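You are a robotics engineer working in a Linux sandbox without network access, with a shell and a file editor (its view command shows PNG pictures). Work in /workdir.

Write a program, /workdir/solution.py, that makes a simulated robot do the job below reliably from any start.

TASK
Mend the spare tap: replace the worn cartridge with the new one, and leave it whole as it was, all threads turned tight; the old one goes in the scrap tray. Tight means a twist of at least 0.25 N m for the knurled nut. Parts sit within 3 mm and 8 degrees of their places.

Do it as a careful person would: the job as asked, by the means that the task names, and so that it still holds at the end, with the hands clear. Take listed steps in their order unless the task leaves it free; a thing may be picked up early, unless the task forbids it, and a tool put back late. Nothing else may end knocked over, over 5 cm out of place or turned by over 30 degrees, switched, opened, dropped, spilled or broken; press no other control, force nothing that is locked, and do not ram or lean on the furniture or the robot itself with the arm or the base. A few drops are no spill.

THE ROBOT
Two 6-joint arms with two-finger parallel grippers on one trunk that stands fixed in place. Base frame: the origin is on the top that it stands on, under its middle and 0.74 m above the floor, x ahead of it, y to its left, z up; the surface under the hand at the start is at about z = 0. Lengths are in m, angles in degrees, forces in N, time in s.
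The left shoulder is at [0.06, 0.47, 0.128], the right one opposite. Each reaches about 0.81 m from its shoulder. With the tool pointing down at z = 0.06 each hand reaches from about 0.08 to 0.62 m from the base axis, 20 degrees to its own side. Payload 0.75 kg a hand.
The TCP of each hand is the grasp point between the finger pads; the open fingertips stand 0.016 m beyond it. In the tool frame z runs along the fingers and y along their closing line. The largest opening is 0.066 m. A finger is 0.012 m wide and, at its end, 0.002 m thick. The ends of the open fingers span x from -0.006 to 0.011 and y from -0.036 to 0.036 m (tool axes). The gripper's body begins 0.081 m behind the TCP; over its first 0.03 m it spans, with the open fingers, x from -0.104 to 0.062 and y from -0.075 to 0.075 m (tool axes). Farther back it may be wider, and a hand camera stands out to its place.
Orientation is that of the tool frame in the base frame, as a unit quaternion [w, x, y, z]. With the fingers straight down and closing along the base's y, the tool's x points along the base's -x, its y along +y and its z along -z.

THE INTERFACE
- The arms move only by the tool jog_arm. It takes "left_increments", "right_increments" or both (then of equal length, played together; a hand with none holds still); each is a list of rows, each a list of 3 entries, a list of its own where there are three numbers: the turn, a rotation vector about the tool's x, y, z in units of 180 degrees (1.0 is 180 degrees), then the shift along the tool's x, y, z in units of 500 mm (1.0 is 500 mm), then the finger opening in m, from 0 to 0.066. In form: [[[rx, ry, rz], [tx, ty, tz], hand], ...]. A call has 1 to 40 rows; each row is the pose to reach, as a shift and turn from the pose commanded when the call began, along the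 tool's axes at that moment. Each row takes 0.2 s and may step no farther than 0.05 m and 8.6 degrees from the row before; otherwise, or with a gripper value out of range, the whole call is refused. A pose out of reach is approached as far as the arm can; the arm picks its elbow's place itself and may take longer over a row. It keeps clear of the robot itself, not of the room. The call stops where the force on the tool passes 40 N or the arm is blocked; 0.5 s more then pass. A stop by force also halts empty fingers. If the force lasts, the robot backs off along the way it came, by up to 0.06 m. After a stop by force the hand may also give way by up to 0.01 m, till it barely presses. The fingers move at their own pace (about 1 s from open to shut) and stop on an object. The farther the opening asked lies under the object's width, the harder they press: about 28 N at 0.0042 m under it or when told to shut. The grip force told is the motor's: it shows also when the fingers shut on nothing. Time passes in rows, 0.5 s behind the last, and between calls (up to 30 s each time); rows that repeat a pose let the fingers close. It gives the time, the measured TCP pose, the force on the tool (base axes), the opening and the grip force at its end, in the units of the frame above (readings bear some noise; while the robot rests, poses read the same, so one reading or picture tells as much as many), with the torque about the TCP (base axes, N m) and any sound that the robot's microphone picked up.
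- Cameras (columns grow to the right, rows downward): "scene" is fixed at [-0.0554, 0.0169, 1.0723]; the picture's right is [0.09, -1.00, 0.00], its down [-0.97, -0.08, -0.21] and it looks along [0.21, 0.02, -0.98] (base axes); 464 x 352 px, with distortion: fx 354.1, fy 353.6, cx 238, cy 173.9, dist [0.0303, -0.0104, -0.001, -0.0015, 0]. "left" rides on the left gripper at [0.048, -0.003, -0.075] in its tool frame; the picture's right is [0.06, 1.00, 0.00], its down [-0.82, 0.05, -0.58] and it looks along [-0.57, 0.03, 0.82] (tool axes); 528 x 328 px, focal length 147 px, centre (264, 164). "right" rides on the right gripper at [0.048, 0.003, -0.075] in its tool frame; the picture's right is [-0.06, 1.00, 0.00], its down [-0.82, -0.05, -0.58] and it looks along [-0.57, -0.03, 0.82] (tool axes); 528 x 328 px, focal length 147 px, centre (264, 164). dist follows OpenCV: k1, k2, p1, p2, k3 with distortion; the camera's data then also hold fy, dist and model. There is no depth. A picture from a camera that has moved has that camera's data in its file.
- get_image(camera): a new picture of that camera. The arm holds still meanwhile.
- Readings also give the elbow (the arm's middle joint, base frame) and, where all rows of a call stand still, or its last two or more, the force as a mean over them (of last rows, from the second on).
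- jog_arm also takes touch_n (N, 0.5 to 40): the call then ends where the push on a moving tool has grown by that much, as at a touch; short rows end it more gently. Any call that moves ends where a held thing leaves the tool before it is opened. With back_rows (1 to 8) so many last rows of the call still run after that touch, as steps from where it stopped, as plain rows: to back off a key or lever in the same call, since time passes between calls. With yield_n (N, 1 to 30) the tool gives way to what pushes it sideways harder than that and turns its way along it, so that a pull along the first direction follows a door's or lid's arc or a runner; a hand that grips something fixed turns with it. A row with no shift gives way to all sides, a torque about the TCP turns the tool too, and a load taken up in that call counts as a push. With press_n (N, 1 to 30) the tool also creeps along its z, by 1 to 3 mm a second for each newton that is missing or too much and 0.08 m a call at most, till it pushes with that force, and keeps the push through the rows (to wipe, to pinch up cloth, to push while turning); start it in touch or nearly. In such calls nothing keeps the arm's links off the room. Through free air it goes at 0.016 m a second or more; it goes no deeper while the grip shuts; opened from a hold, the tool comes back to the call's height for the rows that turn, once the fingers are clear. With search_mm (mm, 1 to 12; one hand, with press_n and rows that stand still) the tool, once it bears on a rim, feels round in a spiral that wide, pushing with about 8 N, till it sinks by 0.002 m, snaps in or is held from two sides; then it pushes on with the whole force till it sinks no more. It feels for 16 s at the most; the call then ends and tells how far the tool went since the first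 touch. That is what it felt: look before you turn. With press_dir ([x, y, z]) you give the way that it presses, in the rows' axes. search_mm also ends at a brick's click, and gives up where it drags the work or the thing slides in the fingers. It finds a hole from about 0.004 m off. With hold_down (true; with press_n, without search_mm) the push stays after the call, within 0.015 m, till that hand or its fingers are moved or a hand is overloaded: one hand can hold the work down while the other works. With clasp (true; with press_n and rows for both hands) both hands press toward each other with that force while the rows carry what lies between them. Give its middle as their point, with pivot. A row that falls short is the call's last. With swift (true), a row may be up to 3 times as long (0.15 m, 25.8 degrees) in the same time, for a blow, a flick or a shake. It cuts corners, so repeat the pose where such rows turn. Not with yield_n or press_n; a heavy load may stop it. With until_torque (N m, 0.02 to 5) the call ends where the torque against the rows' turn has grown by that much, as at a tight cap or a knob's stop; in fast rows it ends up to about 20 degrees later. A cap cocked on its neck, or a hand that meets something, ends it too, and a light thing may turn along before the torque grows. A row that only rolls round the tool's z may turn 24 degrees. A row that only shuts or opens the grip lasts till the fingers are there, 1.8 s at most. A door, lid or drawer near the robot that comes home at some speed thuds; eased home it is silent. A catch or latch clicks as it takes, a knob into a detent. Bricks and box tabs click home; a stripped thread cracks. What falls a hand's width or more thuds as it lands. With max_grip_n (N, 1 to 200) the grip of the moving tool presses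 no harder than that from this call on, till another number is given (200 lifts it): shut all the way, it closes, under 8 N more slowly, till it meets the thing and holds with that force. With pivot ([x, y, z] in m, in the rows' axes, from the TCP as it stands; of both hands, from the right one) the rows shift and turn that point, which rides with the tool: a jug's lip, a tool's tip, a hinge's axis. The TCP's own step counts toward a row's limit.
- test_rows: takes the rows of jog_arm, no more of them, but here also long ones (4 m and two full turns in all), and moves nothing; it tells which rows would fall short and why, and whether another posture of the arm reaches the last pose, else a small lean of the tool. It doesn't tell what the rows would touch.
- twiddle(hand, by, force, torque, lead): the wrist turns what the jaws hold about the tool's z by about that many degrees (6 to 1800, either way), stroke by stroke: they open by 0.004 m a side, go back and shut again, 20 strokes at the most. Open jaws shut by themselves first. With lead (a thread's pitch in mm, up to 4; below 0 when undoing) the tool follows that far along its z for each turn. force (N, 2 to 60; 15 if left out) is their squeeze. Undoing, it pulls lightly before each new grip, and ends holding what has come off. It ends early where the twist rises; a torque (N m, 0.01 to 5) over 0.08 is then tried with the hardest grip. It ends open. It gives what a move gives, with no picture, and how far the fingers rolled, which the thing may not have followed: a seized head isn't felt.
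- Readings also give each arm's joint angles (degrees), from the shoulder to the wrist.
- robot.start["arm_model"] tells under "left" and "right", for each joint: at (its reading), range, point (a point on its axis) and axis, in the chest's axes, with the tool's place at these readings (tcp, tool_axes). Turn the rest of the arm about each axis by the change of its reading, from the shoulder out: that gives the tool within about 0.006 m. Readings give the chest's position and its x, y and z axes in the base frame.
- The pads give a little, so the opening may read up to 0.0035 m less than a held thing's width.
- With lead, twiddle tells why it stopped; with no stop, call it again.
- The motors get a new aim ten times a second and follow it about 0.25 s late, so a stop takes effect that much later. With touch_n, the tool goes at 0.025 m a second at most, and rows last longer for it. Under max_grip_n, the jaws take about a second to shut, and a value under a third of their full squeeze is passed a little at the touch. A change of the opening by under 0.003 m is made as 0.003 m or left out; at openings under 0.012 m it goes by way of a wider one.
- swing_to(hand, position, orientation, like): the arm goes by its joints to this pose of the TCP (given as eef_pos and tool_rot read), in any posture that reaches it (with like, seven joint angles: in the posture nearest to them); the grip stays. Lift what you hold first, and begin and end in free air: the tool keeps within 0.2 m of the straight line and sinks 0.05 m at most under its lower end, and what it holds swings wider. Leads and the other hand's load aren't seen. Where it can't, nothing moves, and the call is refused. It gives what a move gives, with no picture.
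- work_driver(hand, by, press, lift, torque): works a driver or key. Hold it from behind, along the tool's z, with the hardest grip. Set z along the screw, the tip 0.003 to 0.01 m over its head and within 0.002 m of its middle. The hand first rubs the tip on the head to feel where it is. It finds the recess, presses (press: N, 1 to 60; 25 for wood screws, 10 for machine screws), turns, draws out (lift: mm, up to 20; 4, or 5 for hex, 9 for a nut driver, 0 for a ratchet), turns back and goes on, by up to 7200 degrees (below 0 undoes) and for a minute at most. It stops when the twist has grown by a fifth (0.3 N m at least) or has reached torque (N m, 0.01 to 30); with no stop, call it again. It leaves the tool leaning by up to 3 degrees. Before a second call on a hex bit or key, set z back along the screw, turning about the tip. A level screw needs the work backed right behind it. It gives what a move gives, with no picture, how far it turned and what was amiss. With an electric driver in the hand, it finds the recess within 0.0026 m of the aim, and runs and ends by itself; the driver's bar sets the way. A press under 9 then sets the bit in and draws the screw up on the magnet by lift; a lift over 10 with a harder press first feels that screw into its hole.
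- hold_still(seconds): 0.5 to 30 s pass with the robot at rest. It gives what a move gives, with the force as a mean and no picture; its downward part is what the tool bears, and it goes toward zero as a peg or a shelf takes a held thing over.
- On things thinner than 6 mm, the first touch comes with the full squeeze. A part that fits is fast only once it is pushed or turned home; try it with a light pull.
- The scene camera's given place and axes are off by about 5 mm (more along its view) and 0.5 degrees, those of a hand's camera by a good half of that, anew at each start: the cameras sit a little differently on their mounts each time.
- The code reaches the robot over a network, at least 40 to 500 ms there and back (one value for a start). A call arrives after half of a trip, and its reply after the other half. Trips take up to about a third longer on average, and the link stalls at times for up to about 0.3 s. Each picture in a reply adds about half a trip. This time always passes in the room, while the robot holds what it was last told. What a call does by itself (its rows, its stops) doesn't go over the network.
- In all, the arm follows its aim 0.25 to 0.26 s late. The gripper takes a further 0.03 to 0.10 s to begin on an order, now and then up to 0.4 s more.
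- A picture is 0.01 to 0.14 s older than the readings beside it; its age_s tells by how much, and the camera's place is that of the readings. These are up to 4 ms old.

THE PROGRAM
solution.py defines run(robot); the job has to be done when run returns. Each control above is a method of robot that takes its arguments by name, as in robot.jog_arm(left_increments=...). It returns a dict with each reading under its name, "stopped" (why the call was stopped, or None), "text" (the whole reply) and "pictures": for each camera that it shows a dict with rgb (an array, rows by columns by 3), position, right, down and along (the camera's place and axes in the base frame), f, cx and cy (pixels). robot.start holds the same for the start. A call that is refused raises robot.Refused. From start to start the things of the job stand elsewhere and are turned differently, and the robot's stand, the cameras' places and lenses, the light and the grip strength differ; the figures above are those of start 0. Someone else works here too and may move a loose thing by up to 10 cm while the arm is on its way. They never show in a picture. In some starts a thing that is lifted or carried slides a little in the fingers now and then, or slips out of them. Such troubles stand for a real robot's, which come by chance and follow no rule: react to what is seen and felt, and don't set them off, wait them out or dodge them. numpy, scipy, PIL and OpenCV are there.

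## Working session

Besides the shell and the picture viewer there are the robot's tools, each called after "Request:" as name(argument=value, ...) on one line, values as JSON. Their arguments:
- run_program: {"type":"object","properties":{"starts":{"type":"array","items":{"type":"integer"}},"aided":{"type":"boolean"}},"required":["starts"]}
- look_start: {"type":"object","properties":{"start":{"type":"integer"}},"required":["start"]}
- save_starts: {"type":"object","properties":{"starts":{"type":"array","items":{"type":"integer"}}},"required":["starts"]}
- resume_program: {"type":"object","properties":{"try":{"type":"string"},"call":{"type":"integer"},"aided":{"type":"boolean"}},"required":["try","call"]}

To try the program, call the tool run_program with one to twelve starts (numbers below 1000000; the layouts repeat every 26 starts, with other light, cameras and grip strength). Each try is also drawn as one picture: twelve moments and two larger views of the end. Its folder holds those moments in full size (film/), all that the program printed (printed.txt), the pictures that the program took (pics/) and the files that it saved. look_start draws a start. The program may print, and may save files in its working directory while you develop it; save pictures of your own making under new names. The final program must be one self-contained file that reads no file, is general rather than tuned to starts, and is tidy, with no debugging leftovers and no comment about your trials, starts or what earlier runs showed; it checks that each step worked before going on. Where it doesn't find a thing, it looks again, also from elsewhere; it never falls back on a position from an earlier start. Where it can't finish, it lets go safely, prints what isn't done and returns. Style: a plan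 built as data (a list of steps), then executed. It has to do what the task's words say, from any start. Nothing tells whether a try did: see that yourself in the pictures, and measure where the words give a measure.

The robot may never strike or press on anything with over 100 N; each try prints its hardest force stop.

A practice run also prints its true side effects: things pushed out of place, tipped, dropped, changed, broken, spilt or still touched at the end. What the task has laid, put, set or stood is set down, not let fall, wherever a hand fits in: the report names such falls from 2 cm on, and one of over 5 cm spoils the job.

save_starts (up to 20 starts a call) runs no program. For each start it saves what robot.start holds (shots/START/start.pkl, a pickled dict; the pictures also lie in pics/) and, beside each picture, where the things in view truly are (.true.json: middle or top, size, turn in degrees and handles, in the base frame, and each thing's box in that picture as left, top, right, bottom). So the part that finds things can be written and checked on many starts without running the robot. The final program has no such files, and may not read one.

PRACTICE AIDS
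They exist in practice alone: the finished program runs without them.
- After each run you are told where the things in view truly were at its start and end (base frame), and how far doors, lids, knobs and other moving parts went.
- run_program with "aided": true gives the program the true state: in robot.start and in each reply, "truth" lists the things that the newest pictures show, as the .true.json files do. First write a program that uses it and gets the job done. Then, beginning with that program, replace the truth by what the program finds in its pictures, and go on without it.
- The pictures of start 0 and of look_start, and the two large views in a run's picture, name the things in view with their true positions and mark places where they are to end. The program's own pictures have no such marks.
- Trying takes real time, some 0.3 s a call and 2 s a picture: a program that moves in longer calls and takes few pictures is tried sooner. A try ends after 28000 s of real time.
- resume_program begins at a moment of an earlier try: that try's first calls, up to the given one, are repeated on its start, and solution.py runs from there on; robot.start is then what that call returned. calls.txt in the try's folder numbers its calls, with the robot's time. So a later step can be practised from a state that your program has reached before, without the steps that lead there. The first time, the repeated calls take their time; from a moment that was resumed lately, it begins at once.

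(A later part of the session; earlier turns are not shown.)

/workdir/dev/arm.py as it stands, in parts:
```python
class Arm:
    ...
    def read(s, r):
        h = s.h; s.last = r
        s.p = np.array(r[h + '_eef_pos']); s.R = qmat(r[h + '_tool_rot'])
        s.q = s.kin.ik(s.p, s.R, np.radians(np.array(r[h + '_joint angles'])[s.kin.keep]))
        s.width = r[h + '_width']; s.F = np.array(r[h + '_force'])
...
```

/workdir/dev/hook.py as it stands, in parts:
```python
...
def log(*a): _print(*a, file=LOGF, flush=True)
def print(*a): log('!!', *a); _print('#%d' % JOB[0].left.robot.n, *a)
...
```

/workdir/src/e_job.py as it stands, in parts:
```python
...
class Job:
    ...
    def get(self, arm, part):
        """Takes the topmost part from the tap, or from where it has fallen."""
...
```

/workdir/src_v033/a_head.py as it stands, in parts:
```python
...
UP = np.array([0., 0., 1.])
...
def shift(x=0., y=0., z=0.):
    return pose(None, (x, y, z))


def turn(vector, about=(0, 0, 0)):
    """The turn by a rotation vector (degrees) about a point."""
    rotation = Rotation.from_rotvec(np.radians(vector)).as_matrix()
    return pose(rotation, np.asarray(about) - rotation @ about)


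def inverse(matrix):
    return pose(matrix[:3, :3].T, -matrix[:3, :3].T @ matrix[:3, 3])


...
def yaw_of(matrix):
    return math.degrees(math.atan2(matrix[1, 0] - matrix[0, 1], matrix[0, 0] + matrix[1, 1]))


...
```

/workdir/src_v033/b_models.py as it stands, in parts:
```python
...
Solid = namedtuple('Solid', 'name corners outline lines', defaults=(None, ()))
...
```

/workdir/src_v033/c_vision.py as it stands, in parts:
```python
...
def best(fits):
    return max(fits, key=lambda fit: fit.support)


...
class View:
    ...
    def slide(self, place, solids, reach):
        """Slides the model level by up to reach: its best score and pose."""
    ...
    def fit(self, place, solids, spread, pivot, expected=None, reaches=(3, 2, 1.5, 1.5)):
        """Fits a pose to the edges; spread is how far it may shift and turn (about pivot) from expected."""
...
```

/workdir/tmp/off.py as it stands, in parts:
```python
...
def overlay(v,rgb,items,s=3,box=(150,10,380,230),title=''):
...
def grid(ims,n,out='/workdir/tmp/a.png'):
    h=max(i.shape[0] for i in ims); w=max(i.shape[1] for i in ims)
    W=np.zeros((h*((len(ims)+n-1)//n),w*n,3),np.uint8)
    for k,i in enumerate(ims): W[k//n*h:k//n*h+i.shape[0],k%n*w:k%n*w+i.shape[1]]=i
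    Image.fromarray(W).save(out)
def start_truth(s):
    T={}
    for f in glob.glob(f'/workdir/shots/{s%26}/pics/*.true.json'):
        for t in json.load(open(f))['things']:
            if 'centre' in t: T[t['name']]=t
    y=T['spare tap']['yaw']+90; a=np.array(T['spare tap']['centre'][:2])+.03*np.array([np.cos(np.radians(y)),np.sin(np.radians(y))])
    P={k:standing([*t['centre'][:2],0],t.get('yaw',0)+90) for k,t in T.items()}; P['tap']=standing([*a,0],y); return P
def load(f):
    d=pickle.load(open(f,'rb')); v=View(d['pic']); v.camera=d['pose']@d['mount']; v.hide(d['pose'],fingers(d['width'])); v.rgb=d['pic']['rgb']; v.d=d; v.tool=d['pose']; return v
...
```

```bash
cd /workdir; python3 - <<'P'
import json,glob
for f in sorted(glob.glob('shots/0/pics/*scene*.true.json')):
    print(json.dumps(json.load(open(f)))[:3000])
P
python3 - <<'P'
import pickle
d=pickle.load(open('/workdir/shots/0/start.pkl','rb'))
print(d['arm_model']['left']); print(d.keys())
P
```

```text
{"time_s": 0.0, "things": [{"name": "spare tap", "centre": [0.225, -0.034, 0.067], "size": [0.15, 0.179, 0.133], "yaw": -106.0, "tilt": 0, "foot_top_z": [0.0, 0.133], "box": [234, 124, 293, 182]}, {"name": "new cartridge", "centre": [0.124, 0.138, 0.041], "size": [0.03, 0.032, 0.074], "yaw": -79.0, "tilt": 0, "foot_top_z": [0.004, 0.078], "box": [195, 179, 206, 191]}, {"name": "mixer handle", "centre": [0.224, -0.034, 0.177], "size": [0.038, 0.099, 0.024], "yaw": -106.0, "tilt": 3, "foot_top_z": [0.162, 0.191], "box": [254, 125, 275, 161]}, {"name": "dome cover", "centre": [0.254, -0.043, 0.139], "size": [0.053, 0.053, 0.047], "yaw": -106.0, "tilt": 0, "foot_top_z": [0.115, 0.162], "box": [257, 128, 277, 149]}, {"name": "scrap tray", "top": [0.131, -0.227, 0.004], "size": [0.104, 0.124], "yaw": -89.0},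 {"name": "scrap tray", "centre": [0.131, -0.227, 0.013], "size": [0.11, 0.13, 0.025], "yaw": -89.0, "tilt": 0, "foot_top_z": [0.0, 0.025], "box": [302, 171, 341, 217]}, {"name": "leaflet", "centre": [0.457, 0.027, 0.133], "size": [0.42, 0.193, 0.265], "yaw": -86.0, "tilt": 0, "foot_top_z": [0.0, 0.265], "box": [167, 20, 333, 118]}, {"name": "parts tray", "centre": [0.157, 0.206, 0.006], "size": [0.2, 0.17, 0.012], "yaw": -79.0, "tilt": 0, "foot_top_z": [0.0, 0.012], "box": [146, 144, 215, 204]}]}
{'at': [-0.19, -19.09, 0.0, 90.93, 0.07, 108.91, -0.22], 'range': [[-175.0, 175.0], [-104.0, 70.0], [0.0, 0.0], [2.0, 178.0], [-175.0, 175.0], [-105.0, 126.0], [-175.0, 175.0]], 'point': [[0.06, 0.47, -0.048], [0.06, 0.47, 0.0], [0.06, 0.47, 0.0], [0.0181, 0.4699, 0.303], [0.2082, 0.4705, 0.3654], [0.3032, 0.4708, 0.3966], [0.3018, 0.4707, 0.2918]], 'axis': [[0.0, 0.0, -1.0], [-0.0033, 1.0, 0.0], [0.0, 0.0, 0.0], [-0.0033, 1.0, 0.0], [-0.9501, -0.0031, -0.3118], [-0.0029, 1.0, -0.0012], [0.0129, 0.0013, 0.9999]], 'slides': [False, False, False, False, False, False, False], 'tcp': [0.3007, 0.4706, 0.1968], 'tool_axes': [[-0.9999, 0.0002, 0.0122], [0.0001, 1.0, -0.0013], [-0.0122, -0.0013, -0.9999]]}
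dict_keys(['stopped', 'text', 'clock', 'left_eef_pos', 'left_tool_rot', 'left_force', 'left_ft_torque', 'left_width', 'left_grip_force', 'left_joint angles', 'left_elbow', 'right_eef_pos', 'right_tool_rot', 'right_force', 'right_ft_torque', 'right_width', 'right_grip_force', 'right_joint angles', 'right_elbow', 'chest position', 'chest axes', 'pictures', 'arm_model'])
```

```bash
cd /workdir; python3 - <<'P'
import re,glob
for f in sorted(glob.glob('runs/*/log.txt')):
    L=open(f).read().split('\n')
    for i,l in enumerate(L):
        if l.startswith('!!') and 'left the' in l:
            print('=====',f,l)
            part=re.search(r'the (\w+) (\w+) has left',l)
            key=part.group(2) if part and part.group(2)!='cartridge' else part.group(1) if part else ''
            prev=[x for x in L[max(0,i-14):i] if re.match(r'\s+#\d+ \d+s',x)][-5:]
            for x in prev: print('   ',re.sub(r' +',' ',x)[:150])
            for x in L[i:i+60]:
                if ' look ' in x:
                    t=[t for t in x.split(' look ',1)[1].split('; ') if t.split(' ')[0] in (key,'tap')]
                    if any(y.startswith(key) for y in t): print('   ->',t); break
P
```

```text
===== runs/020_start28/log.txt !! TROUBLE the thrust washer has left the fingers
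     #197 270s l [196.0 7.7 162.2] yaw 2.4 lean [ 0.3 -0.4] F [0.3, -2.4, 1.7] Tz 0.01 w 50.3 g 0.0 
     #198 271s l [196.5 8.6 161.1] yaw 2.8 lean [ 0.1 -0.3] F [1.9, -2.8, 1.1] Tz -0.01 w 50.3 g 0.0 
     #199 272s l [197.5 8.9 157.2] yaw 2.8 lean [0.1 0.1] F [0.9, -3.8, 1.9] Tz -0.03 w 50.3 g 0.0 
     #200 273s l [197.2 8.8 157.1] yaw 2.8 lean [ 0.1 -0.0] F [0.0, 1.3, 0.3] Tz -0.01 w 31.4 g 33.1 
     #201 276s l [194.7 9.9 239.8] yaw 2.7 lean [0.3 0.2] F [-1.9, 6.2, -3.8] Tz -0.02 w 17.4 g 33.5 
===== runs/022_start49/log.txt !! TROUBLE the thrust washer has left the fingers
     #326 449s l [258.4 27.4 196.9] yaw 7.5 lean [-1.2 -0.3] F [2.7, -5.2, 2.0] Tz -0.01 w 31.5 g 32.1 
     #327 450s l [258.6 28.2 191.9] yaw 7.6 lean [-1.5 -0.4] F [2.7, -7.2, 1.5] Tz -0.03 w 31.5 g 32.2 
     #328 451s l [258.2 29.1 188.6] yaw 7.2 lean [-1.7 -0.4] F [3.6, -6.7, 2.1] Tz -0.02 w 31.5 g 32.2 
     #329 452s l [258.0 29.5 185.9] yaw 7.2 lean [-1.7 -0.4] F [2.9, -6.9, 1.4] Tz 0.02 w 31.5 g 31.5 
     #330 452s l [257.9 29.8 183.3] yaw 7.2 lean [-1.7 -0.4] F [2.6, -7.1, 1.1] Tz 0.0 w 22.1 g 0.0 
   -> ['tap [227, 28, 67] y-84.0 t0', 'washer [258, 31, 204] y-76.0 t27']
===== runs/030_start50/log.txt !! TROUBLE the knurled nut has left the fingers
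     #209 250s r [ 340.5 -309.8 74.3] yaw 0.0 lean [-1.7 0.5] F [-0.4, 0.3, 0.5] Tz -0.03 w 46.2 g 32.0 
     #210 251s r [ 340.4 -309.4 61.8] yaw -0.1 lean [-1.2 0.0] F [0.5, 0.3, 0.7] Tz -0.01 w 46.2 g 32.1 
     #211 252s r [ 340.6 -309.4 49.9] yaw -0.1 lean [-1.0 0.0] F [0.0, -0.3, 1.7] Tz -0.03 w 46.2 g 0.2 
     #212 253s r [ 340.9 -309.1 45.3] yaw 0.4 lean [-0.9 -0.2] F [0.9, 0.3, 1.7] Tz 0.02 w 7.0 g 0.0 ['stopped in row 1 (right hand): the held thing left 
     #213 254s r [ 340.8 -308.9 45.2] yaw 0.4 lean [-1.0 -0.2] F [1.0, 1.2, 0.3] Tz -0.02 w 65.9 g 0.0 
===== runs/030_start51/log.txt !! TROUBLE the knurled nut has left the fingers
     #514 669s r [213.9 -34.9 166.4] yaw -5.9 lean [-1.4 -0.0] F [2.2, 3.2, 5.1] Tz 0.03 w 46.1 g 33.2 
     #515 670s r [214.0 -34.9 166.4] yaw -5.9 lean [-1.5 0.1] F [1.6, 1.9, 8.0] Tz 0.02 w 46.1 g 32.9 
     #517 682s r [215.7 -39.9 158.0] yaw -5.5 lean [-3.5 0.5] F [0.4, 1.2, 1.6] Tz 0.03 w 46.1 g 32.8 {'press_n': 8.0, 'press_dir': [-0.000753768300629677
     #519 685s r [213.9 -37.0 239.5] yaw -5.6 lean [-0.8 -0.2] F [-1.3, -2.4, -0.7] Tz 0.01 w 0.0 g 26.1 ['stopped in row 3 (right hand): the held thing l
     #520 686s r [214.3 -36.4 239.3] yaw -5.7 lean [-1.0 -0.1] F [1.0, 2.0, 2.0] Tz 0.01 w 65.5 g 0.0 
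===== runs/030_start57/log.txt !! TROUBLE the limiter ring has left the fingers
     #126 125s l [241.1 31.8 168.3] yaw 7.7 lean [ 1.1 -0.4] F [2.4, -3.4, 2.4] Tz 0.01 w 27.2 g 33.0 
     #128 126s l [241.1 31.7 171.7] yaw 7.7 lean [ 1.0 -0.4] F [1.6, -1.4, -4.2] Tz 0.02 w 27.2 g 33.1 
     #129 127s l [240.7 33.3 178.2] yaw 7.7 lean [ 0.5 -0.5] F [-0.8, 1.9, -2.1] Tz 0.02 w 30.7 g 0.7 
     #130 128s l [242.3 28.8 180.9] yaw 7.6 lean [1.6 0.0] F [1.0, -1.9, 0.4] Tz 0.01 w 14.8 g 32.8 ['stopped in row 1 (left hand): the held thing left th
     #131 129s l [241.8 29.9 181.4] yaw 7.6 lean [ 1.3 -0.1] F [0.1, -1.6, 0.9] Tz -0.02 w 47.8 g 0.0 
===== runs/030_start61/log.txt !! TROUBLE the limiter ring has left the fingers
     #127 118s r [228.9 -47.4 183.2] yaw -10.6 lean [ 0.9 -0.1] F [-1.5, -2.6, -2.1] Tz 0.01 w 27.2 g 33.0 
     #128 120s r [229.8 -46.5 241.8] yaw -10.6 lean [-0.6 0.7] F [-1.9, -4.6, -2.6] Tz -0.04 w 27.2 g 32.6 
     #129 123s r [ 409.2 -302.4 238.6] yaw -0.3 lean [-0.7 -0.4] F [-5.2, -1.7, -2.5] Tz -0.02 w 27.2 g 33.2 
     #130 125s r [ 416.8 -301.9 70.7] yaw 0.0 lean [-0.3 0.7] F [0.6, -0.2, 1.5] Tz -0.02 w 0.0 g 25.6 ['heard: thud', 'stopped in row 6 (right hand): the
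     #131 126s r [ 416.9 -301.9 70.6] yaw 0.0 lean [-0.3 0.7] F [-0.4, 0.2, 0.6] Tz 0.01 w 47.6 g 0.0 
===== runs/033_start65/log.txt !! put on the thrust washer: the thrust washer has left the fingers
     #411 466s r [ 298.9 -385.5 16.8] yaw -0.1 lean [-0.0 0.2] F [2.1, 0.4, 2.7] Tz -0.08 w 52.7 g 0.3 
     #412 467s r [ 297.4 -385.9 16.8] yaw 0.2 lean [ 0.2 -0.3] F [-0.8, 0.5, 2.4] Tz 0.02 w 31.5 g 33.4 
     #414 469s r [ 293.6 -388.0 60.7] yaw 0.1 lean [ 0.7 -1.2] F [-0.4, 1.0, -1.9] Tz 0.02 w 31.5 g 32.6 
     #415 473s r [ 255.3 -187.0 243.5] yaw 1.1 lean [0.4 0.1] F [-0.1, 0.3, -0.3] Tz -0.02 w 0.0 g 25.0 ['heard: thud', 'stopped in row 13 (right hand): t
     #416 474s r [ 255.5 -186.6 243.3] yaw 1.1 lean [0.3 0.2] F [1.4, 1.3, 1.4] Tz 0.03 w 66.0 g 0.1 
   -> ['tap [192, -50, 67] y-88.0 t0', 'washer [281, -269, 2] y-51.0 t0']
===== runs/033_start66/log.txt !! put on the thrust washer: the thrust washer has left the fingers
     #413 469s r [ 433.8 -295.5 16.2] yaw -0.9 lean [ 0.8 -0.5] F [2.2, -1.5, 4.6] Tz -0.02 w 31.5 g 28.1 
     #415 471s r [ 427.1 -290.9 55.3] yaw -0.2 lean [ 1.0 -1.8] F [1.5, 0.3, -3.0] Tz 0.0 w 31.5 g 28.1 
     #416 476s r [227.7 -42.4 248.8] yaw -22.7 lean [0.4 0.9] F [-2.0, -4.4, -2.6] Tz 0.02 w 30.6 g 21.1 
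     #417 476s r [228.1 -40.6 246.9] yaw -22.7 lean [0.3 0.8] F [0.3, -0.7, 2.0] Tz 0.0 w 0.0 g 20.4 ['stopped in row 1 (right hand): the held thing left 
     #418 478s r [228.1 -40.3 246.5] yaw -22.8 lean [0.1 0.8] F [1.3, 2.0, 1.1] Tz 0.0 w 65.5 g 0.0 
   -> ['tap [200, -33, 67] y-110.0 t0', 'washer [230, -42, 157] y-96.0 t33']
===== runs/033_start69/log.txt !! take off the mixer handle: the mixer handle has left the fingers
     #31 34s r [204.1 -15.4 193.1] yaw -14.5 lean [ 0.0 -0.2] F [1.9, 4.8, -6.7] Tz -0.05 w 36.7 g 32.8 
     #32 35s r [203.6 -17.2 201.8] yaw -14.5 lean [ 0.4 -0.4] F [-0.4, -1.7, -3.0] Tz 0.03 w 36.7 g 33.3 
     #33 37s r [204.3 -16.9 244.6] yaw -14.4 lean [-0.8 -0.1] F [-1.9, -6.8, -3.4] Tz 0.02 w 36.7 g 32.8 
     #34 39s r [ 260.6 -160.5 229.1] yaw -7.2 lean [-0.1 -0.6] F [0.2, -0.1, 0.4] Tz 0.01 w 0.0 g 26.1 ['heard: thud, thud', 'stopped in row 7 (right hand
     #35 41s r [ 260.7 -160.4 229.1] yaw -7.2 lean [-0.1 -0.6] F [0.1, 0.9, 0.5] Tz -0.01 w 66.1 g 0.0 
   -> ['tap [172, -18, 67] y-104.0 t0', 'handle [192, -164, 12] y72.0 t180']
===== runs/033_start69/log.txt !! put on the mixer handle: the mixer handle has left the fingers
     #732 886s r [ 298.9 -286.7 17.3] yaw -2.1 lean [0.7 0.3] F [1.4, 2.4, 3.5] Tz 0.01 w 57.8 g 0.0 
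     #733 887s r [ 298.6 -287.8 17.2] yaw -2.1 lean [0.9 0.0] F [0.6, 0.5, 2.8] Tz -0.03 w 37.1 g 32.7 
     #735 889s r [ 293.9 -292.1 59.3] yaw -2.0 lean [ 1.8 -1.0] F [0.3, 0.0, -3.5] Tz -0.02 w 37.1 g 32.2 
     #736 891s r [ 289.7 -277.0 170.3] yaw -2.5 lean [ 1.6 -0.8] F [-0.6, -0.3, -2.2] Tz 0.02 w 0.0 g 25.5 ['stopped in row 5 (right hand): the held thing
     #737 893s r [ 289.9 -276.9 170.3] yaw -2.6 lean [ 1.6 -0.7] F [-0.7, -0.7, 1.2] Tz -0.01 w 66.1 g 0.1 
   -> ['tap [174, -19, 67] y-106.0 t0', 'handle [372, -234, 16] y-109.0 t90']
===== runs/033_start73/log.txt !! take off the limiter ring: the limiter ring has left the fingers
     #122 125s l [242.4 3.3 182.7] yaw 16.0 lean [ 1.2 -0.3] F [-0.5, 2.6, -0.6] Tz -0.01 w 27.2 g 32.9 
     #123 126s l [242.9 4.0 244.4] yaw 16.0 lean [1.7 0.1] F [-2.0, 6.4, -3.4] Tz 0.03 w 27.2 g 32.8 
     #124 130s l [393.3 290.1 232.3] yaw 0.2 lean [ 1.4 -1.2] F [4.7, -2.3, 2.3] Tz -0.05 w 27.2 g 32.9 
     #125 132s l [394.6 293.7 76.2] yaw -0.0 lean [1.8 0.5] F [1.6, -0.2, 1.4] Tz 0.0 w 0.0 g 25.6 ['stopped in row 6 (left hand): the held thing left the
     #126 134s l [394.3 293.5 76.2] yaw -0.3 lean [1.9 0.5] F [0.8, -1.1, 0.0] Tz -0.03 w 65.9 g 0.1 
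   -> ['tap [216, -4, 67] y-75.0 t0', 'ring [390, 297, 4] y-93.0 t0']
```

```bash
cd /workdir; python3 - <<'P'
import json,glob
for s in range(26):
    T={}
    for f in glob.glob(f'shots/{s}/pics/*.true.json'):
        for t in json.load(open(f))['things']:
            if 'centre' in t: T[t['name']]=t
    o=[]
    for k,t in T.items():
        if k in('mixer handle','dome cover','new cartridge'): continue
        o.append('%s %d,%d y%d'%(k.split()[0][:5],t['centre'][0]*1000,t['centre'][1]*1000,t['yaw'])+(' '+str([round(x*1000) for x in t['size']]) if s==0 or k not in('spare tap','scrap tray','parts tray') else ''))
    print(s,' | '.join(sorted(o)).replace(', ',','))
P
```

```text
0 leafl 457,27 y-86 [420,193,265] | parts 157,206 y-79 [200,170,12] | scrap 131,-227 y-89 [110,130,25] | spare 225,-34 y-106 [150,179,133]Traceback (most recent call last):
  File "<stdin>", line 10, in <module>
KeyError: 'yaw'
```

View /workdir/tmp/scenes0.png

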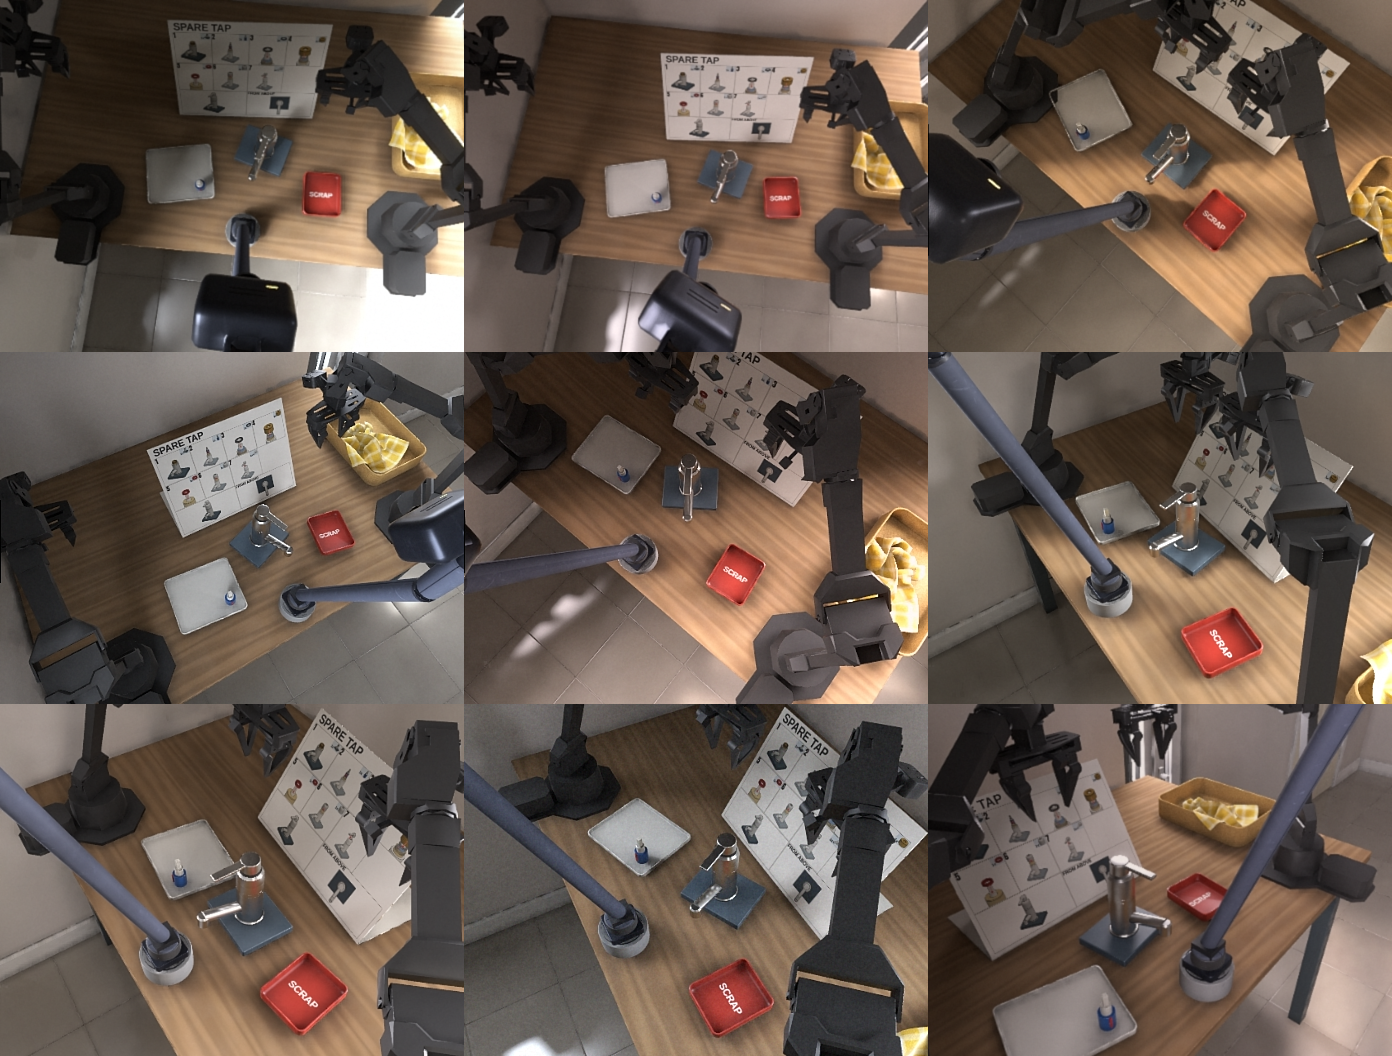

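```bash
cd /workdir; python3 - <<'P'
import json,glob
for s in range(26):
    T={}
    for f in glob.glob(f'shots/{s}/pics/*.true.json'):
        for t in json.load(open(f))['things']:
            if 'centre' in t: T[t['name']]=t
    o=[]
    for k,t in T.items():
        if k in('mixer handle','dome cover','new cartridge'): continue
        o.append('%s %d,%d y%d'%(k.split()[0][:5],t['centre'][0]*1000,t['centre'][1]*1000,t.get('yaw',0))+(' '+str([round(x*1000) for x in t['size']]) if s<3 or k not in('spare tap','scrap tray','parts tray','leaflet') and s<6 else ''))
    print(s,' | '.join(sorted(o)).replace(', ',','))
P
python3 - <<'P'
import pickle,glob,numpy as np
for r in ['032_start62','033_start65','033_start67','033_start70','033_start73','033_start74','033_start75','033_start76','033_start68']:
    C,_=pickle.load(open(f'/workdir/runs/{r}/calls.pkl','rb'))
    o=r
    for h in 'left','right':
        A=np.array([c[2][h+'_joint angles'] for c in C]); o+=' | %s j1 %d..%d j3 %d..%d j5 %d..%d'%(h[0],A[:,1].min(),A[:,1].max(),A[:,3].min(),A[:,3].max(),A[:,5].min(),A[:,5].max())
    print(o)
P
```

```text
0 leafl 457,27 y-86 [420,193,265] | parts 157,206 y-79 [200,170,12] | scrap 131,-227 y-89 [110,130,25] | spare 225,-34 y-106 [150,179,133]
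032_start62 | l j1 -21..36 j3 28..135 j5 51..107 | r j1 -20..33 j3 34..139 j5 42..112
033_start65 | l j1 -22..32 j3 38..139 j5 43..103 | r j1 -19..22 j3 57..139 j5 43..110
033_start67 | l j1 -21..31 j3 42..139 j5 29..102 | r j1 -20..16 j3 59..136 j5 47..109
033_start70 | l j1 -19..34 j3 33..129 j5 47..102 | r j1 -20..21 j3 57..140 j5 41..115
033_start73 | l j1 -19..33 j3 38..137 j5 45..107 | r j1 -22..36 j3 29..129 j5 50..114
033_start74 | l j1 -20..42 j3 17..131 j5 50..111 | r j1 -18..27 j3 48..135 j5 48..109
033_start75 | l j1 -20..32 j3 35..136 j5 44..111 | r j1 -20..30 j3 46..137 j5 37..117
033_start76 | l j1 -19..29 j3 43..133 j5 42..102 | r j1 -19..26 j3 49..133 j5 47..110
033_start68 | l j1 -44..54 j3 13..139 j5 44..121 | r j1 -19..32 j3 39..135 j5 48..113Traceback (most recent call last):
  File "<stdin>", line 10, in <module>
KeyError: 'size'
```

```bash
cd /workdir; python3 - <<'P'
import json,glob
for s in range(26):
    T={}
    for f in glob.glob(f'shots/{s}/pics/*.true.json'):
        for t in json.load(open(f))['things']:
            if 'centre' in t: T[t['name']]=t
    o=[]
    for k,t in T.items():
        if k in('mixer handle','dome cover','new cartridge'): continue
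        o.append('%s %d,%d y%d'%(k.split()[0][:5],t['centre'][0]*1000,t['centre'][1]*1000,t.get('yaw',0))+(' '+str([round(x*1000) for x in t.get('size',[])]) if s<5 and k not in('spare tap','scrap tray','parts tray') else ''))
    print(s,' | '.join(sorted(o)).replace(', ',','))
P
```

```text
0 leafl 457,27 y-86 [420,193,265] | parts 157,206 y-79 | scrap 131,-227 y-89 | spare 225,-34 y-106
1 leafl 449,-65 y-85 [420,193,265] | linen 370,-605 y-90 [230,320,65] | napki 372,-583 y0 [] | parts 159,207 y-76 | scrap 175,-256 y-83 | spare 207,-63 y-105
2 leafl 454,23 y-88 [420,193,265] | parts 142,280 y-112 | scrap 123,-176 y-91 | spare 164,9 y-89
3 leafl 444,-19 y-91 [420,193,265] | napki 373,-533 y0 [] | parts 153,213 y-96 | scrap 139,-219 y-101 | spare 200,-22 y-71
4 leafl 456,-25 y-87 [420,193,265] | parts 179,244 y-84 | scrap 122,-230 y-83 | spare 209,-2 y-54
5 leafl 429,24 y-93 | parts 160,239 y-99 | scrap 123,-229 y-100 | spare 201,19 y-80
6 leafl 456,24 y-96 | napki 372,-533 y0 | parts 170,218 y-97 | scrap 179,-201 y-83 | spare 163,1 y-92
7 leafl 448,3 y-89 | parts 137,245 y-71 | scrap 126,-221 y-89 | spare 207,-17 y-63
8 leafl 437,22 y-92 | parts 128,231 y-108 | scrap 156,-191 y-97 | spare 176,8 y-83
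9 leafl 450,-4 y-87 | napki 372,-533 y0 | parts 175,226 y-65 | scrap 171,-236 y-73 | spare 199,-35 y-100
10 leafl 450,11 y-88 | parts 138,245 y-115 | scrap 156,-220 y-105 | spare 211,-9 y-113
11 leafl 433,19 y-101 | linen 370,-555 y-90 | napki 372,-533 y0 | parts 129,224 y-115 | scrap 135,-236 y-63 | spare 155,-48 y-92
12 leafl 457,-89 y-92 | linen 370,-655 y-90 | napki 373,-633 y0 | scrap 174,-319 y-100 | spare 142,-124 y-92
13 leafl 455,-20 y-85 | linen 370,-555 y-90 | napki 372,-533 y0 | parts 128,236 y-106 | scrap 149,-225 y-79 | spare 192,-50 y-88
14 leafl 458,21 y-93 | linen 370,-555 y-90 | napki 373,-533 y0 | parts 136,228 y-125 | scrap 126,-230 y-66 | spare 200,-33 y-110
15 leafl 440,-60 y-95 | napki 373,-583 y0 | scrap 174,-286 y-95 | spare 186,-61 y-112
16 leafl 443,-7 y-90 | parts 170,253 y-73 | scrap 170,-226 y-61 | spare 214,-1 y-60
17 leafl 442,11 y-104 | parts 154,211 y-79 | scrap 120,-231 y-101 | spare 172,-18 y-104
18 leafl 442,-56 y-101 | linen 370,-605 y-90 | napki 372,-583 y0 | parts 144,203 y-113 | scrap 137,-245 y-90 | spare 154,-36 y-88
19 leafl 444,-79 y-81 | napki 373,-633 y0 | scrap 136,-318 y-129 | spare 155,-127 y-99
20 leafl 450,-28 y-89 | parts 122,225 y-91 | scrap 133,-225 y-118 | spare 209,-12 y-115
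21 leafl 453,8 y-87 | parts 150,241 y-93 | scrap 146,-182 y-83 | spare 216,-4 y-75
22 leafl 434,-24 y-93 | napki 372,-533 y0 | parts 176,234 y-106 | scrap 133,-240 y-104 | spare 204,-37 y-77
23 leafl 453,-9 y-90 | parts 170,240 y-88 | scrap 144,-208 y-99 | spare 227,28 y-84
24 leafl 454,12 y-87 | parts 140,208 y-108 | scrap 139,-224 y-77 | spare 225,-40 y-80
25 leafl 435,13 y-96 | napki 372,-533 y0 | parts 139,256 y-90 | scrap 145,-202 y-100 | spare 181,-30 y-94
```

View /workdir/tmp/hands.png

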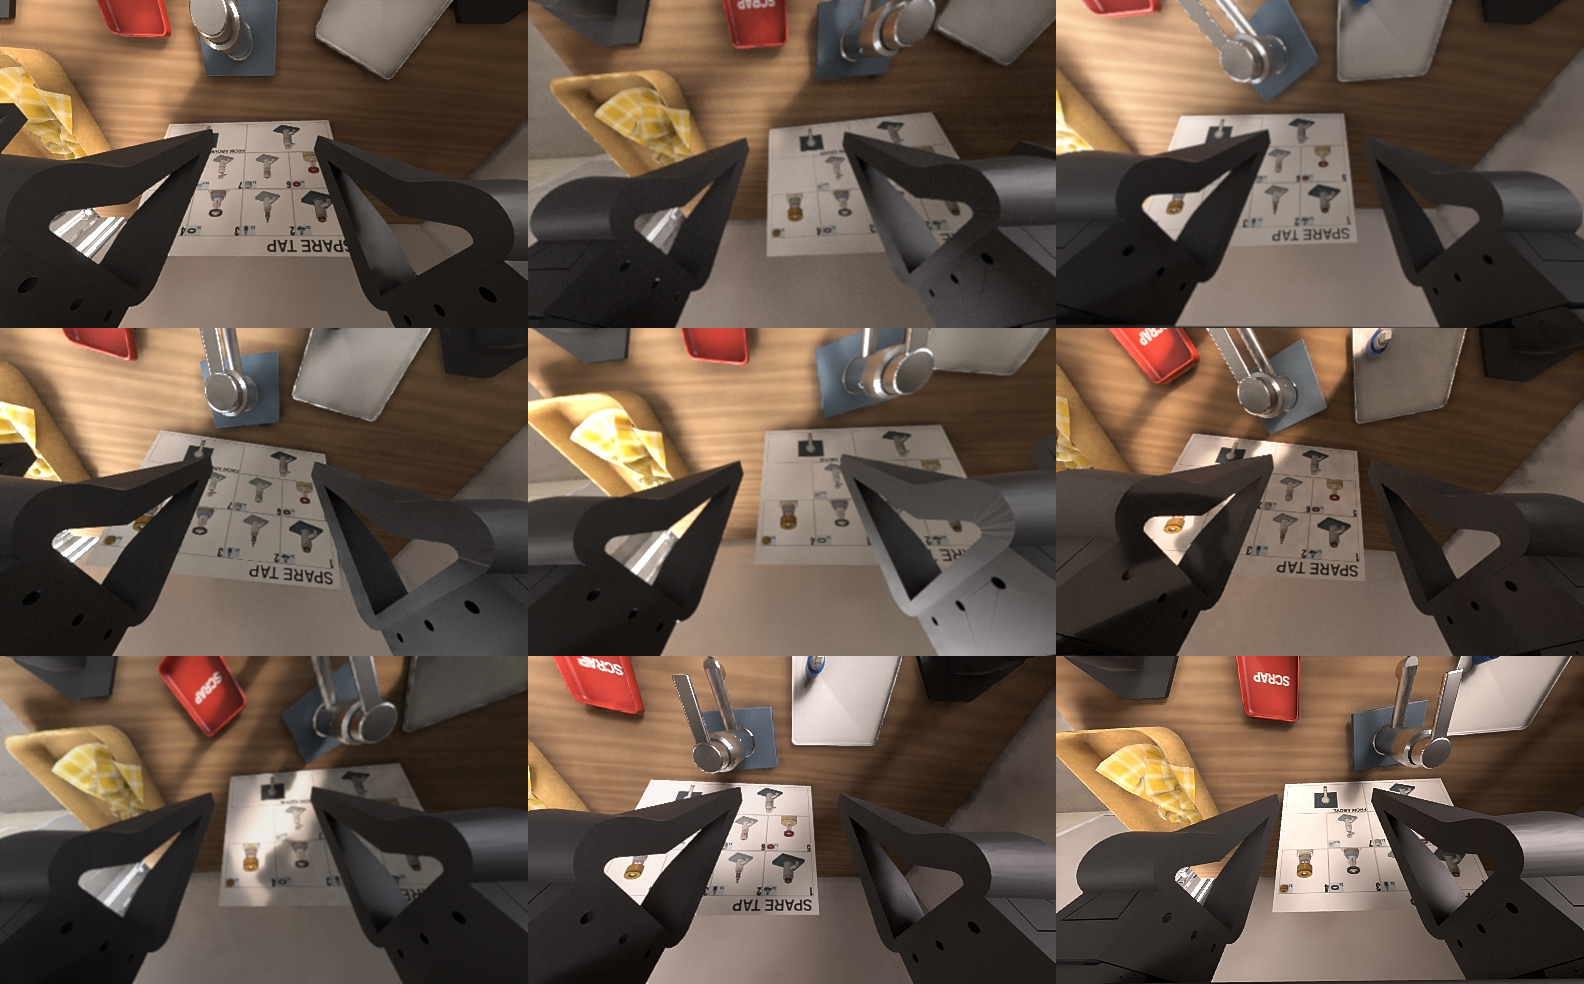

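```bash
cd /workdir; ./lg 033_start68 handle 972 981; cat tmp/q5.py; ls runs/033_start68/film | head -20
```

```text
 #972 look handle [274, 172, 15] y62.0 t90
 fit_loose 0.35 [240.5 164.9 8.5] yaw 13.2 lean [-0.0 0.0]
 > find_loose left mixer handle
 #973 1658s l [279.5 197.6 235.9] yaw 0.5 lean [-0.4 -0.5] F [-1.5, 2.6, -2.5] Tz -0.04 w 66.0 g 0.1
 #974 1659s l [279.8 195.0 126.0] yaw -0.1 lean [0.5 -0.1] F [0.5, -0.8, 1.3] Tz -0.03 w 66.0 g 0.1
 #975 look handle [274, 172, 15] y62.0 t90
 fit_loose 0.42 [273.6 185.0 1.9] yaw -75.8 lean [-0.0 0.0]
 #976 1664s l [7.3 262.4 208.0] yaw -0.1 lean [-0.5 0.6] F [-0.9, -2.2, 2.2] Tz -0.03 w 66.0 g 0.0
 #977 1665s l [4.5 263.4 200.2] yaw -0.1 lean [-0.2 0.3] F [-0.7, -3.2, 1.8] Tz -0.01 w 66.0 g 0.0
 #978 look handle [274, 172, 15] y62.0 t90
 > find_loose left mixer handle
 #979 1683s l [85.1 347.3 225.8] yaw -1.7 lean [-0.6 -0.4] F [1.2, 0.3, -1.0] Tz 0.0 w 66.0 g 0.0 ['the left upper arm leant on something, up to 76 N', 'hardest press of base, trunk or arm so far: 72 N', 'stopped in row 8 (left hand): the arm was blocked (upper arm on something outside); the commanded pose is now the measured on
!! put on the mixer handle: the left arm was stopped on its way
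 > fetch left mixer handle
 > find_on_tap left mixer handle
 #980 1687s l [241.7 14.2 242.8] yaw 25.9 lean [-0.1 -0.2] F [-3.1, 6.0, -2.6] Tz 0.02 w 66.0 g 0.1 ['hardest press of base, trunk or arm so far: 72 N']
 #981 1689s l [245.2 12.7 217.5] yaw 26.2 lean [-1.2 -0.4] F [3.2, -8.7, 2.4] Tz -0.01 w 66.0 g 0.1 ['hardest press of base, trunk or arm so far: 72 N']
exec(open('/workdir/tmp/off.py').read())
# q5 box scale run:start:call ... : crops of looks
box=tuple(map(int,sys.argv[1].split(','))); s=float(sys.argv[2]); ims=[]
for a in sys.argv[4:]:
    r,st,n=a.split(':'); D=pickle.load(open('/workdir/runs/%s_start%s/v%03d.pkl'%(r,st,int(n)),'rb'))
    im=((D['pic']['rgb']/255.)**.7*255).astype(np.uint8)[box[1]:box[3],box[0]:box[2]]; im=np.ascontiguousarray(cv2.resize(im,None,fx=s,fy=s,interpolation=cv2.INTER_CUBIC))
    cv2.putText(im,a,(3,14),0,.5,(0,255,255),1); ims.append(im)
grid(ims,int(sys.argv[3]))
00_0s.png
01_46s.png
02_121s.png
03_194s.png
04_388s.png
05_596s.png
06_827s.png
07_1019s.png
08_1397s.png
09_1722s.png
10_2261s.png
11_2506s.png
```

```bash
cd /workdir; export OMP_NUM_THREADS=1 OPENBLAS_NUM_THREADS=1; cat > tmp/r1.py <<'P'
exec(open('/workdir/tmp/off.py').read())
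PAPER=(4,0,0,2,1)
CARD=[Solid('leaflet',np.array([[x,y,z] for x,z in ((0,.003),(.134,.265)) for y in (-.21,.21)]),PAPER)]
def fit_leaflet(view,guess):
    starts=[view.slide(guess@turn(UP*yaw),CARD,.1) for yaw in range(-18,19,6)]
    place=best(starts).pose
    return view.fit(place,CARD,[.01,.01,.001,1,1,4],place[:3,3],reaches=(5,4,3,2))
ims=[]
for d in sorted(glob.glob('runs/03[03]_start*')):
    s=int(d.split('start')[1]); L=sorted(glob.glob(d+'/v*.pkl'))
    T=start_truth(s); tl=T['leaflet']@shift(-.0965); o=''
    for f in L[:2]:
        v=load(f); t=time.time(); r=fit_leaflet(v,shift(.35,T['tap'][1,3]))
        o+=' | %.2f %s %.1f t%.1f'%(r.support,(inverse(tl)@r.pose)[:3,3]*1000,yaw_of(inverse(tl)@r.pose),time.time()-t)
        if f==L[0]: ims.append(overlay(v,v.rgb,[(r.pose,CARD)],1,(60,0,468,328)))
    print(s,o)
grid(ims[:12],4)
P
python3 tmp/r1.py
```

```text
50  | 0.53 [  43.92 -109.13    0.05] -3.0 t1.8 | 0.46 [ -0.90 -12.50   0.75] -4.7 t1.5
51  | 0.44 [-3.66 -5.86  1.23] -1.7 t1.9 | 0.41 [ -6.03 -48.54  -1.01] -1.5 t1.1
52  | 0.56 [  29.44 -111.12    0.39] -4.1 t1.5 | 0.55 [ 72.60 -79.26  -0.02] -4.1 t1.3
53  | 0.48 [  -8.54 -112.21    1.23] 2.3 t1.8 | 0.58 [-13.03  37.47  -0.94] 2.2 t1.2
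54  | 0.54 [-4.07  2.59  3.01] 1.0 t1.5 | 0.38 [ 17.10 -27.78  -0.20] 1.2 t1.1
55  | 0.36 [ 66.15 -30.67  -0.00] -0.1 t1.5 | 0.28 [ 25.51  83.24   0.27] -4.1 t1.7
56  | 0.49 [  0.61 -10.59   1.30] 0.9 t1.3 | 0.47 [ 98.98   2.82   0.10] 6.7 t1.5
57  | 0.47 [-19.72   4.08   2.01] 0.8 t1.6 | 0.21 [56.06 83.28 -0.08] -14.2 t1.2
58  | 0.45 [ 22.78   8.39   0.09] 3.6 t1.5 | 0.45 [-7.69  5.82  1.26] 2.7 t0.9
59  | 0.49 [ 5.10 -2.80  0.71] 5.1 t1.9 | 0.31 [18.20 -5.34  0.50] 5.5 t1.6
60  | 0.52 [18.98 -6.46  1.45] 4.6 t1.7 | 0.48 [77.97 25.57 -0.04] -10.1 t1.1
61  | 0.46 [  60.33 -121.51   -1.47] -4.8 t1.8 | 0.29 [ -17.20 -111.50   -0.13] -1.0 t1.1
65  | 0.51 [ 28.09 -62.07   0.27] -8.0 t1.8 | 0.51 [12.39 -9.01  2.16] -0.2 t1.3
66  | 0.27 [  31.02 -154.29   -0.14] -2.8 t1.7 | 0.28 [  5.27 -57.41  -0.14] -3.2 t1.5
67  | 0.56 [ 55.70 -52.48  -1.10] 6.5 t1.8 | 0.52 [ 81.11 -58.90  -0.33] 6.3 t1.2
68  | 0.40 [-10.46   9.26   2.02] 1.5 t1.4 | 0.32 [46.09 64.87 -0.14] -5.5 t1.5
69  | 0.45 [ 69.73   3.60   0.01] -2.8 t1.6 | 0.42 [24.39 39.08 -0.53] -1.3 t1.2
70  | 0.29 [ 29.91 -13.21  -0.01] 4.5 t1.6 | 0.40 [103.59  30.36  -0.23] 10.2 t1.0
71  | 0.36 [   6.59 -134.21   -0.23] 0.6 t2.1 | 0.40 [ 55.88 -29.12   0.17] 3.3 t1.0
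72  | 0.39 [ 2.57 -8.48  1.51] 0.3 t1.6 | 0.37 [  4.68  33.90   1.30] 0.6 t1.3
73  | 0.42 [ 28.29 -24.47   1.26] 8.8 t1.3 | 0.33 [19.01 -5.25 -0.03] 3.5 t1.8
74  | 0.25 [ 85.34 -49.31  -0.10] 2.1 t1.7 | 0.30 [ -2.07 -53.46   0.25] -0.6 t1.2
75  | 0.45 [ 21.22 -23.54   0.08] 5.0 t2.0 | 0.55 [  44.53  104.49    0.52] -7.4 t1.8
76  | 0.51 [  3.53 -10.51   4.28] -4.8 t1.7 | 0.54 [ -0.49 -12.02   1.21] -4.4 t1.4
```

View /workdir/tmp/a.png

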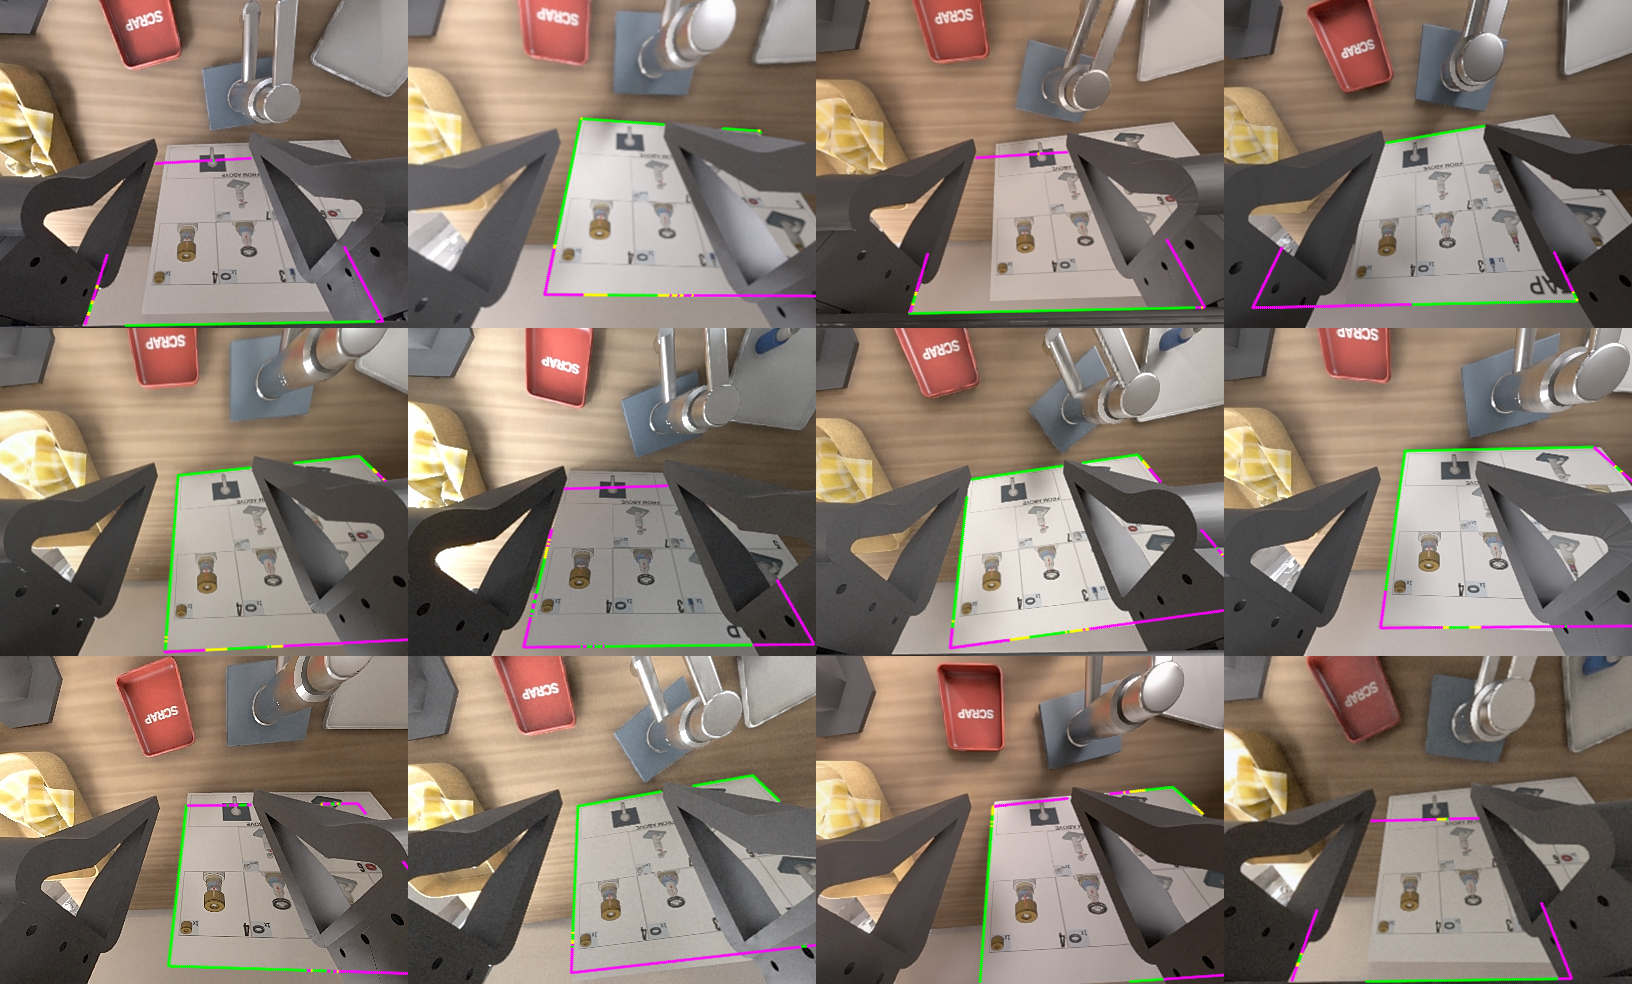

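```bash
cd /workdir; export OMP_NUM_THREADS=1 OPENBLAS_NUM_THREADS=1; cat > tmp/r1.py <<'P'
exec(open('/workdir/tmp/off.py').read())
PAPER=(4,0,0,2,1)
def card(run,top=.265): return [Solid('leaflet',np.array([[x,y,z] for x,z in ((0,.003),(run,top)) for y in (-.21,.21)]),PAPER)]
V=[]
for d in sorted(glob.glob('runs/03[03]_start*')):
    s=int(d.split('start')[1]); L=sorted(glob.glob(d+'/v*.pkl'))
    T=start_truth(s); tl=T['leaflet']@shift(-.0965)
    V.append((load(L[2]),tl))
for run in (.134,.15,.16,.17,.18,.19):
    R=[v.fit(v.slide(tl,card(run),.015).pose,card(run),[.01,.01,.001,1,1,4],tl[:3,3],reaches=(5,4,3,2)) for v,tl in V]
    print(run,np.mean([r.support for r in R]),np.median([(inverse(tl)@r.pose)[:3,3]*1000 for r,(v,tl) in zip(R,V)],0))
grid([overlay(v,v.rgb,[(tl,card(.17))],1,(0,0,528,328)) for v,tl in V[:9]],3)
P
python3 tmp/r1.py
```

```text
0.134 0.46583015605258754 [ 1.35 -2.75  0.41]
0.15 0.5093456535827664 [ 1.18 -4.66  0.23]
0.16 0.49646004958455986 [ 1.40 -4.86  0.11]
0.17 0.5025329859721382 [ 1.78 -4.24 -0.20]
0.18 0.4868252149404076 [ 1.96 -5.45 -0.12]
0.19 0.483090137326218 [ 1.65 -1.62 -0.04]
```

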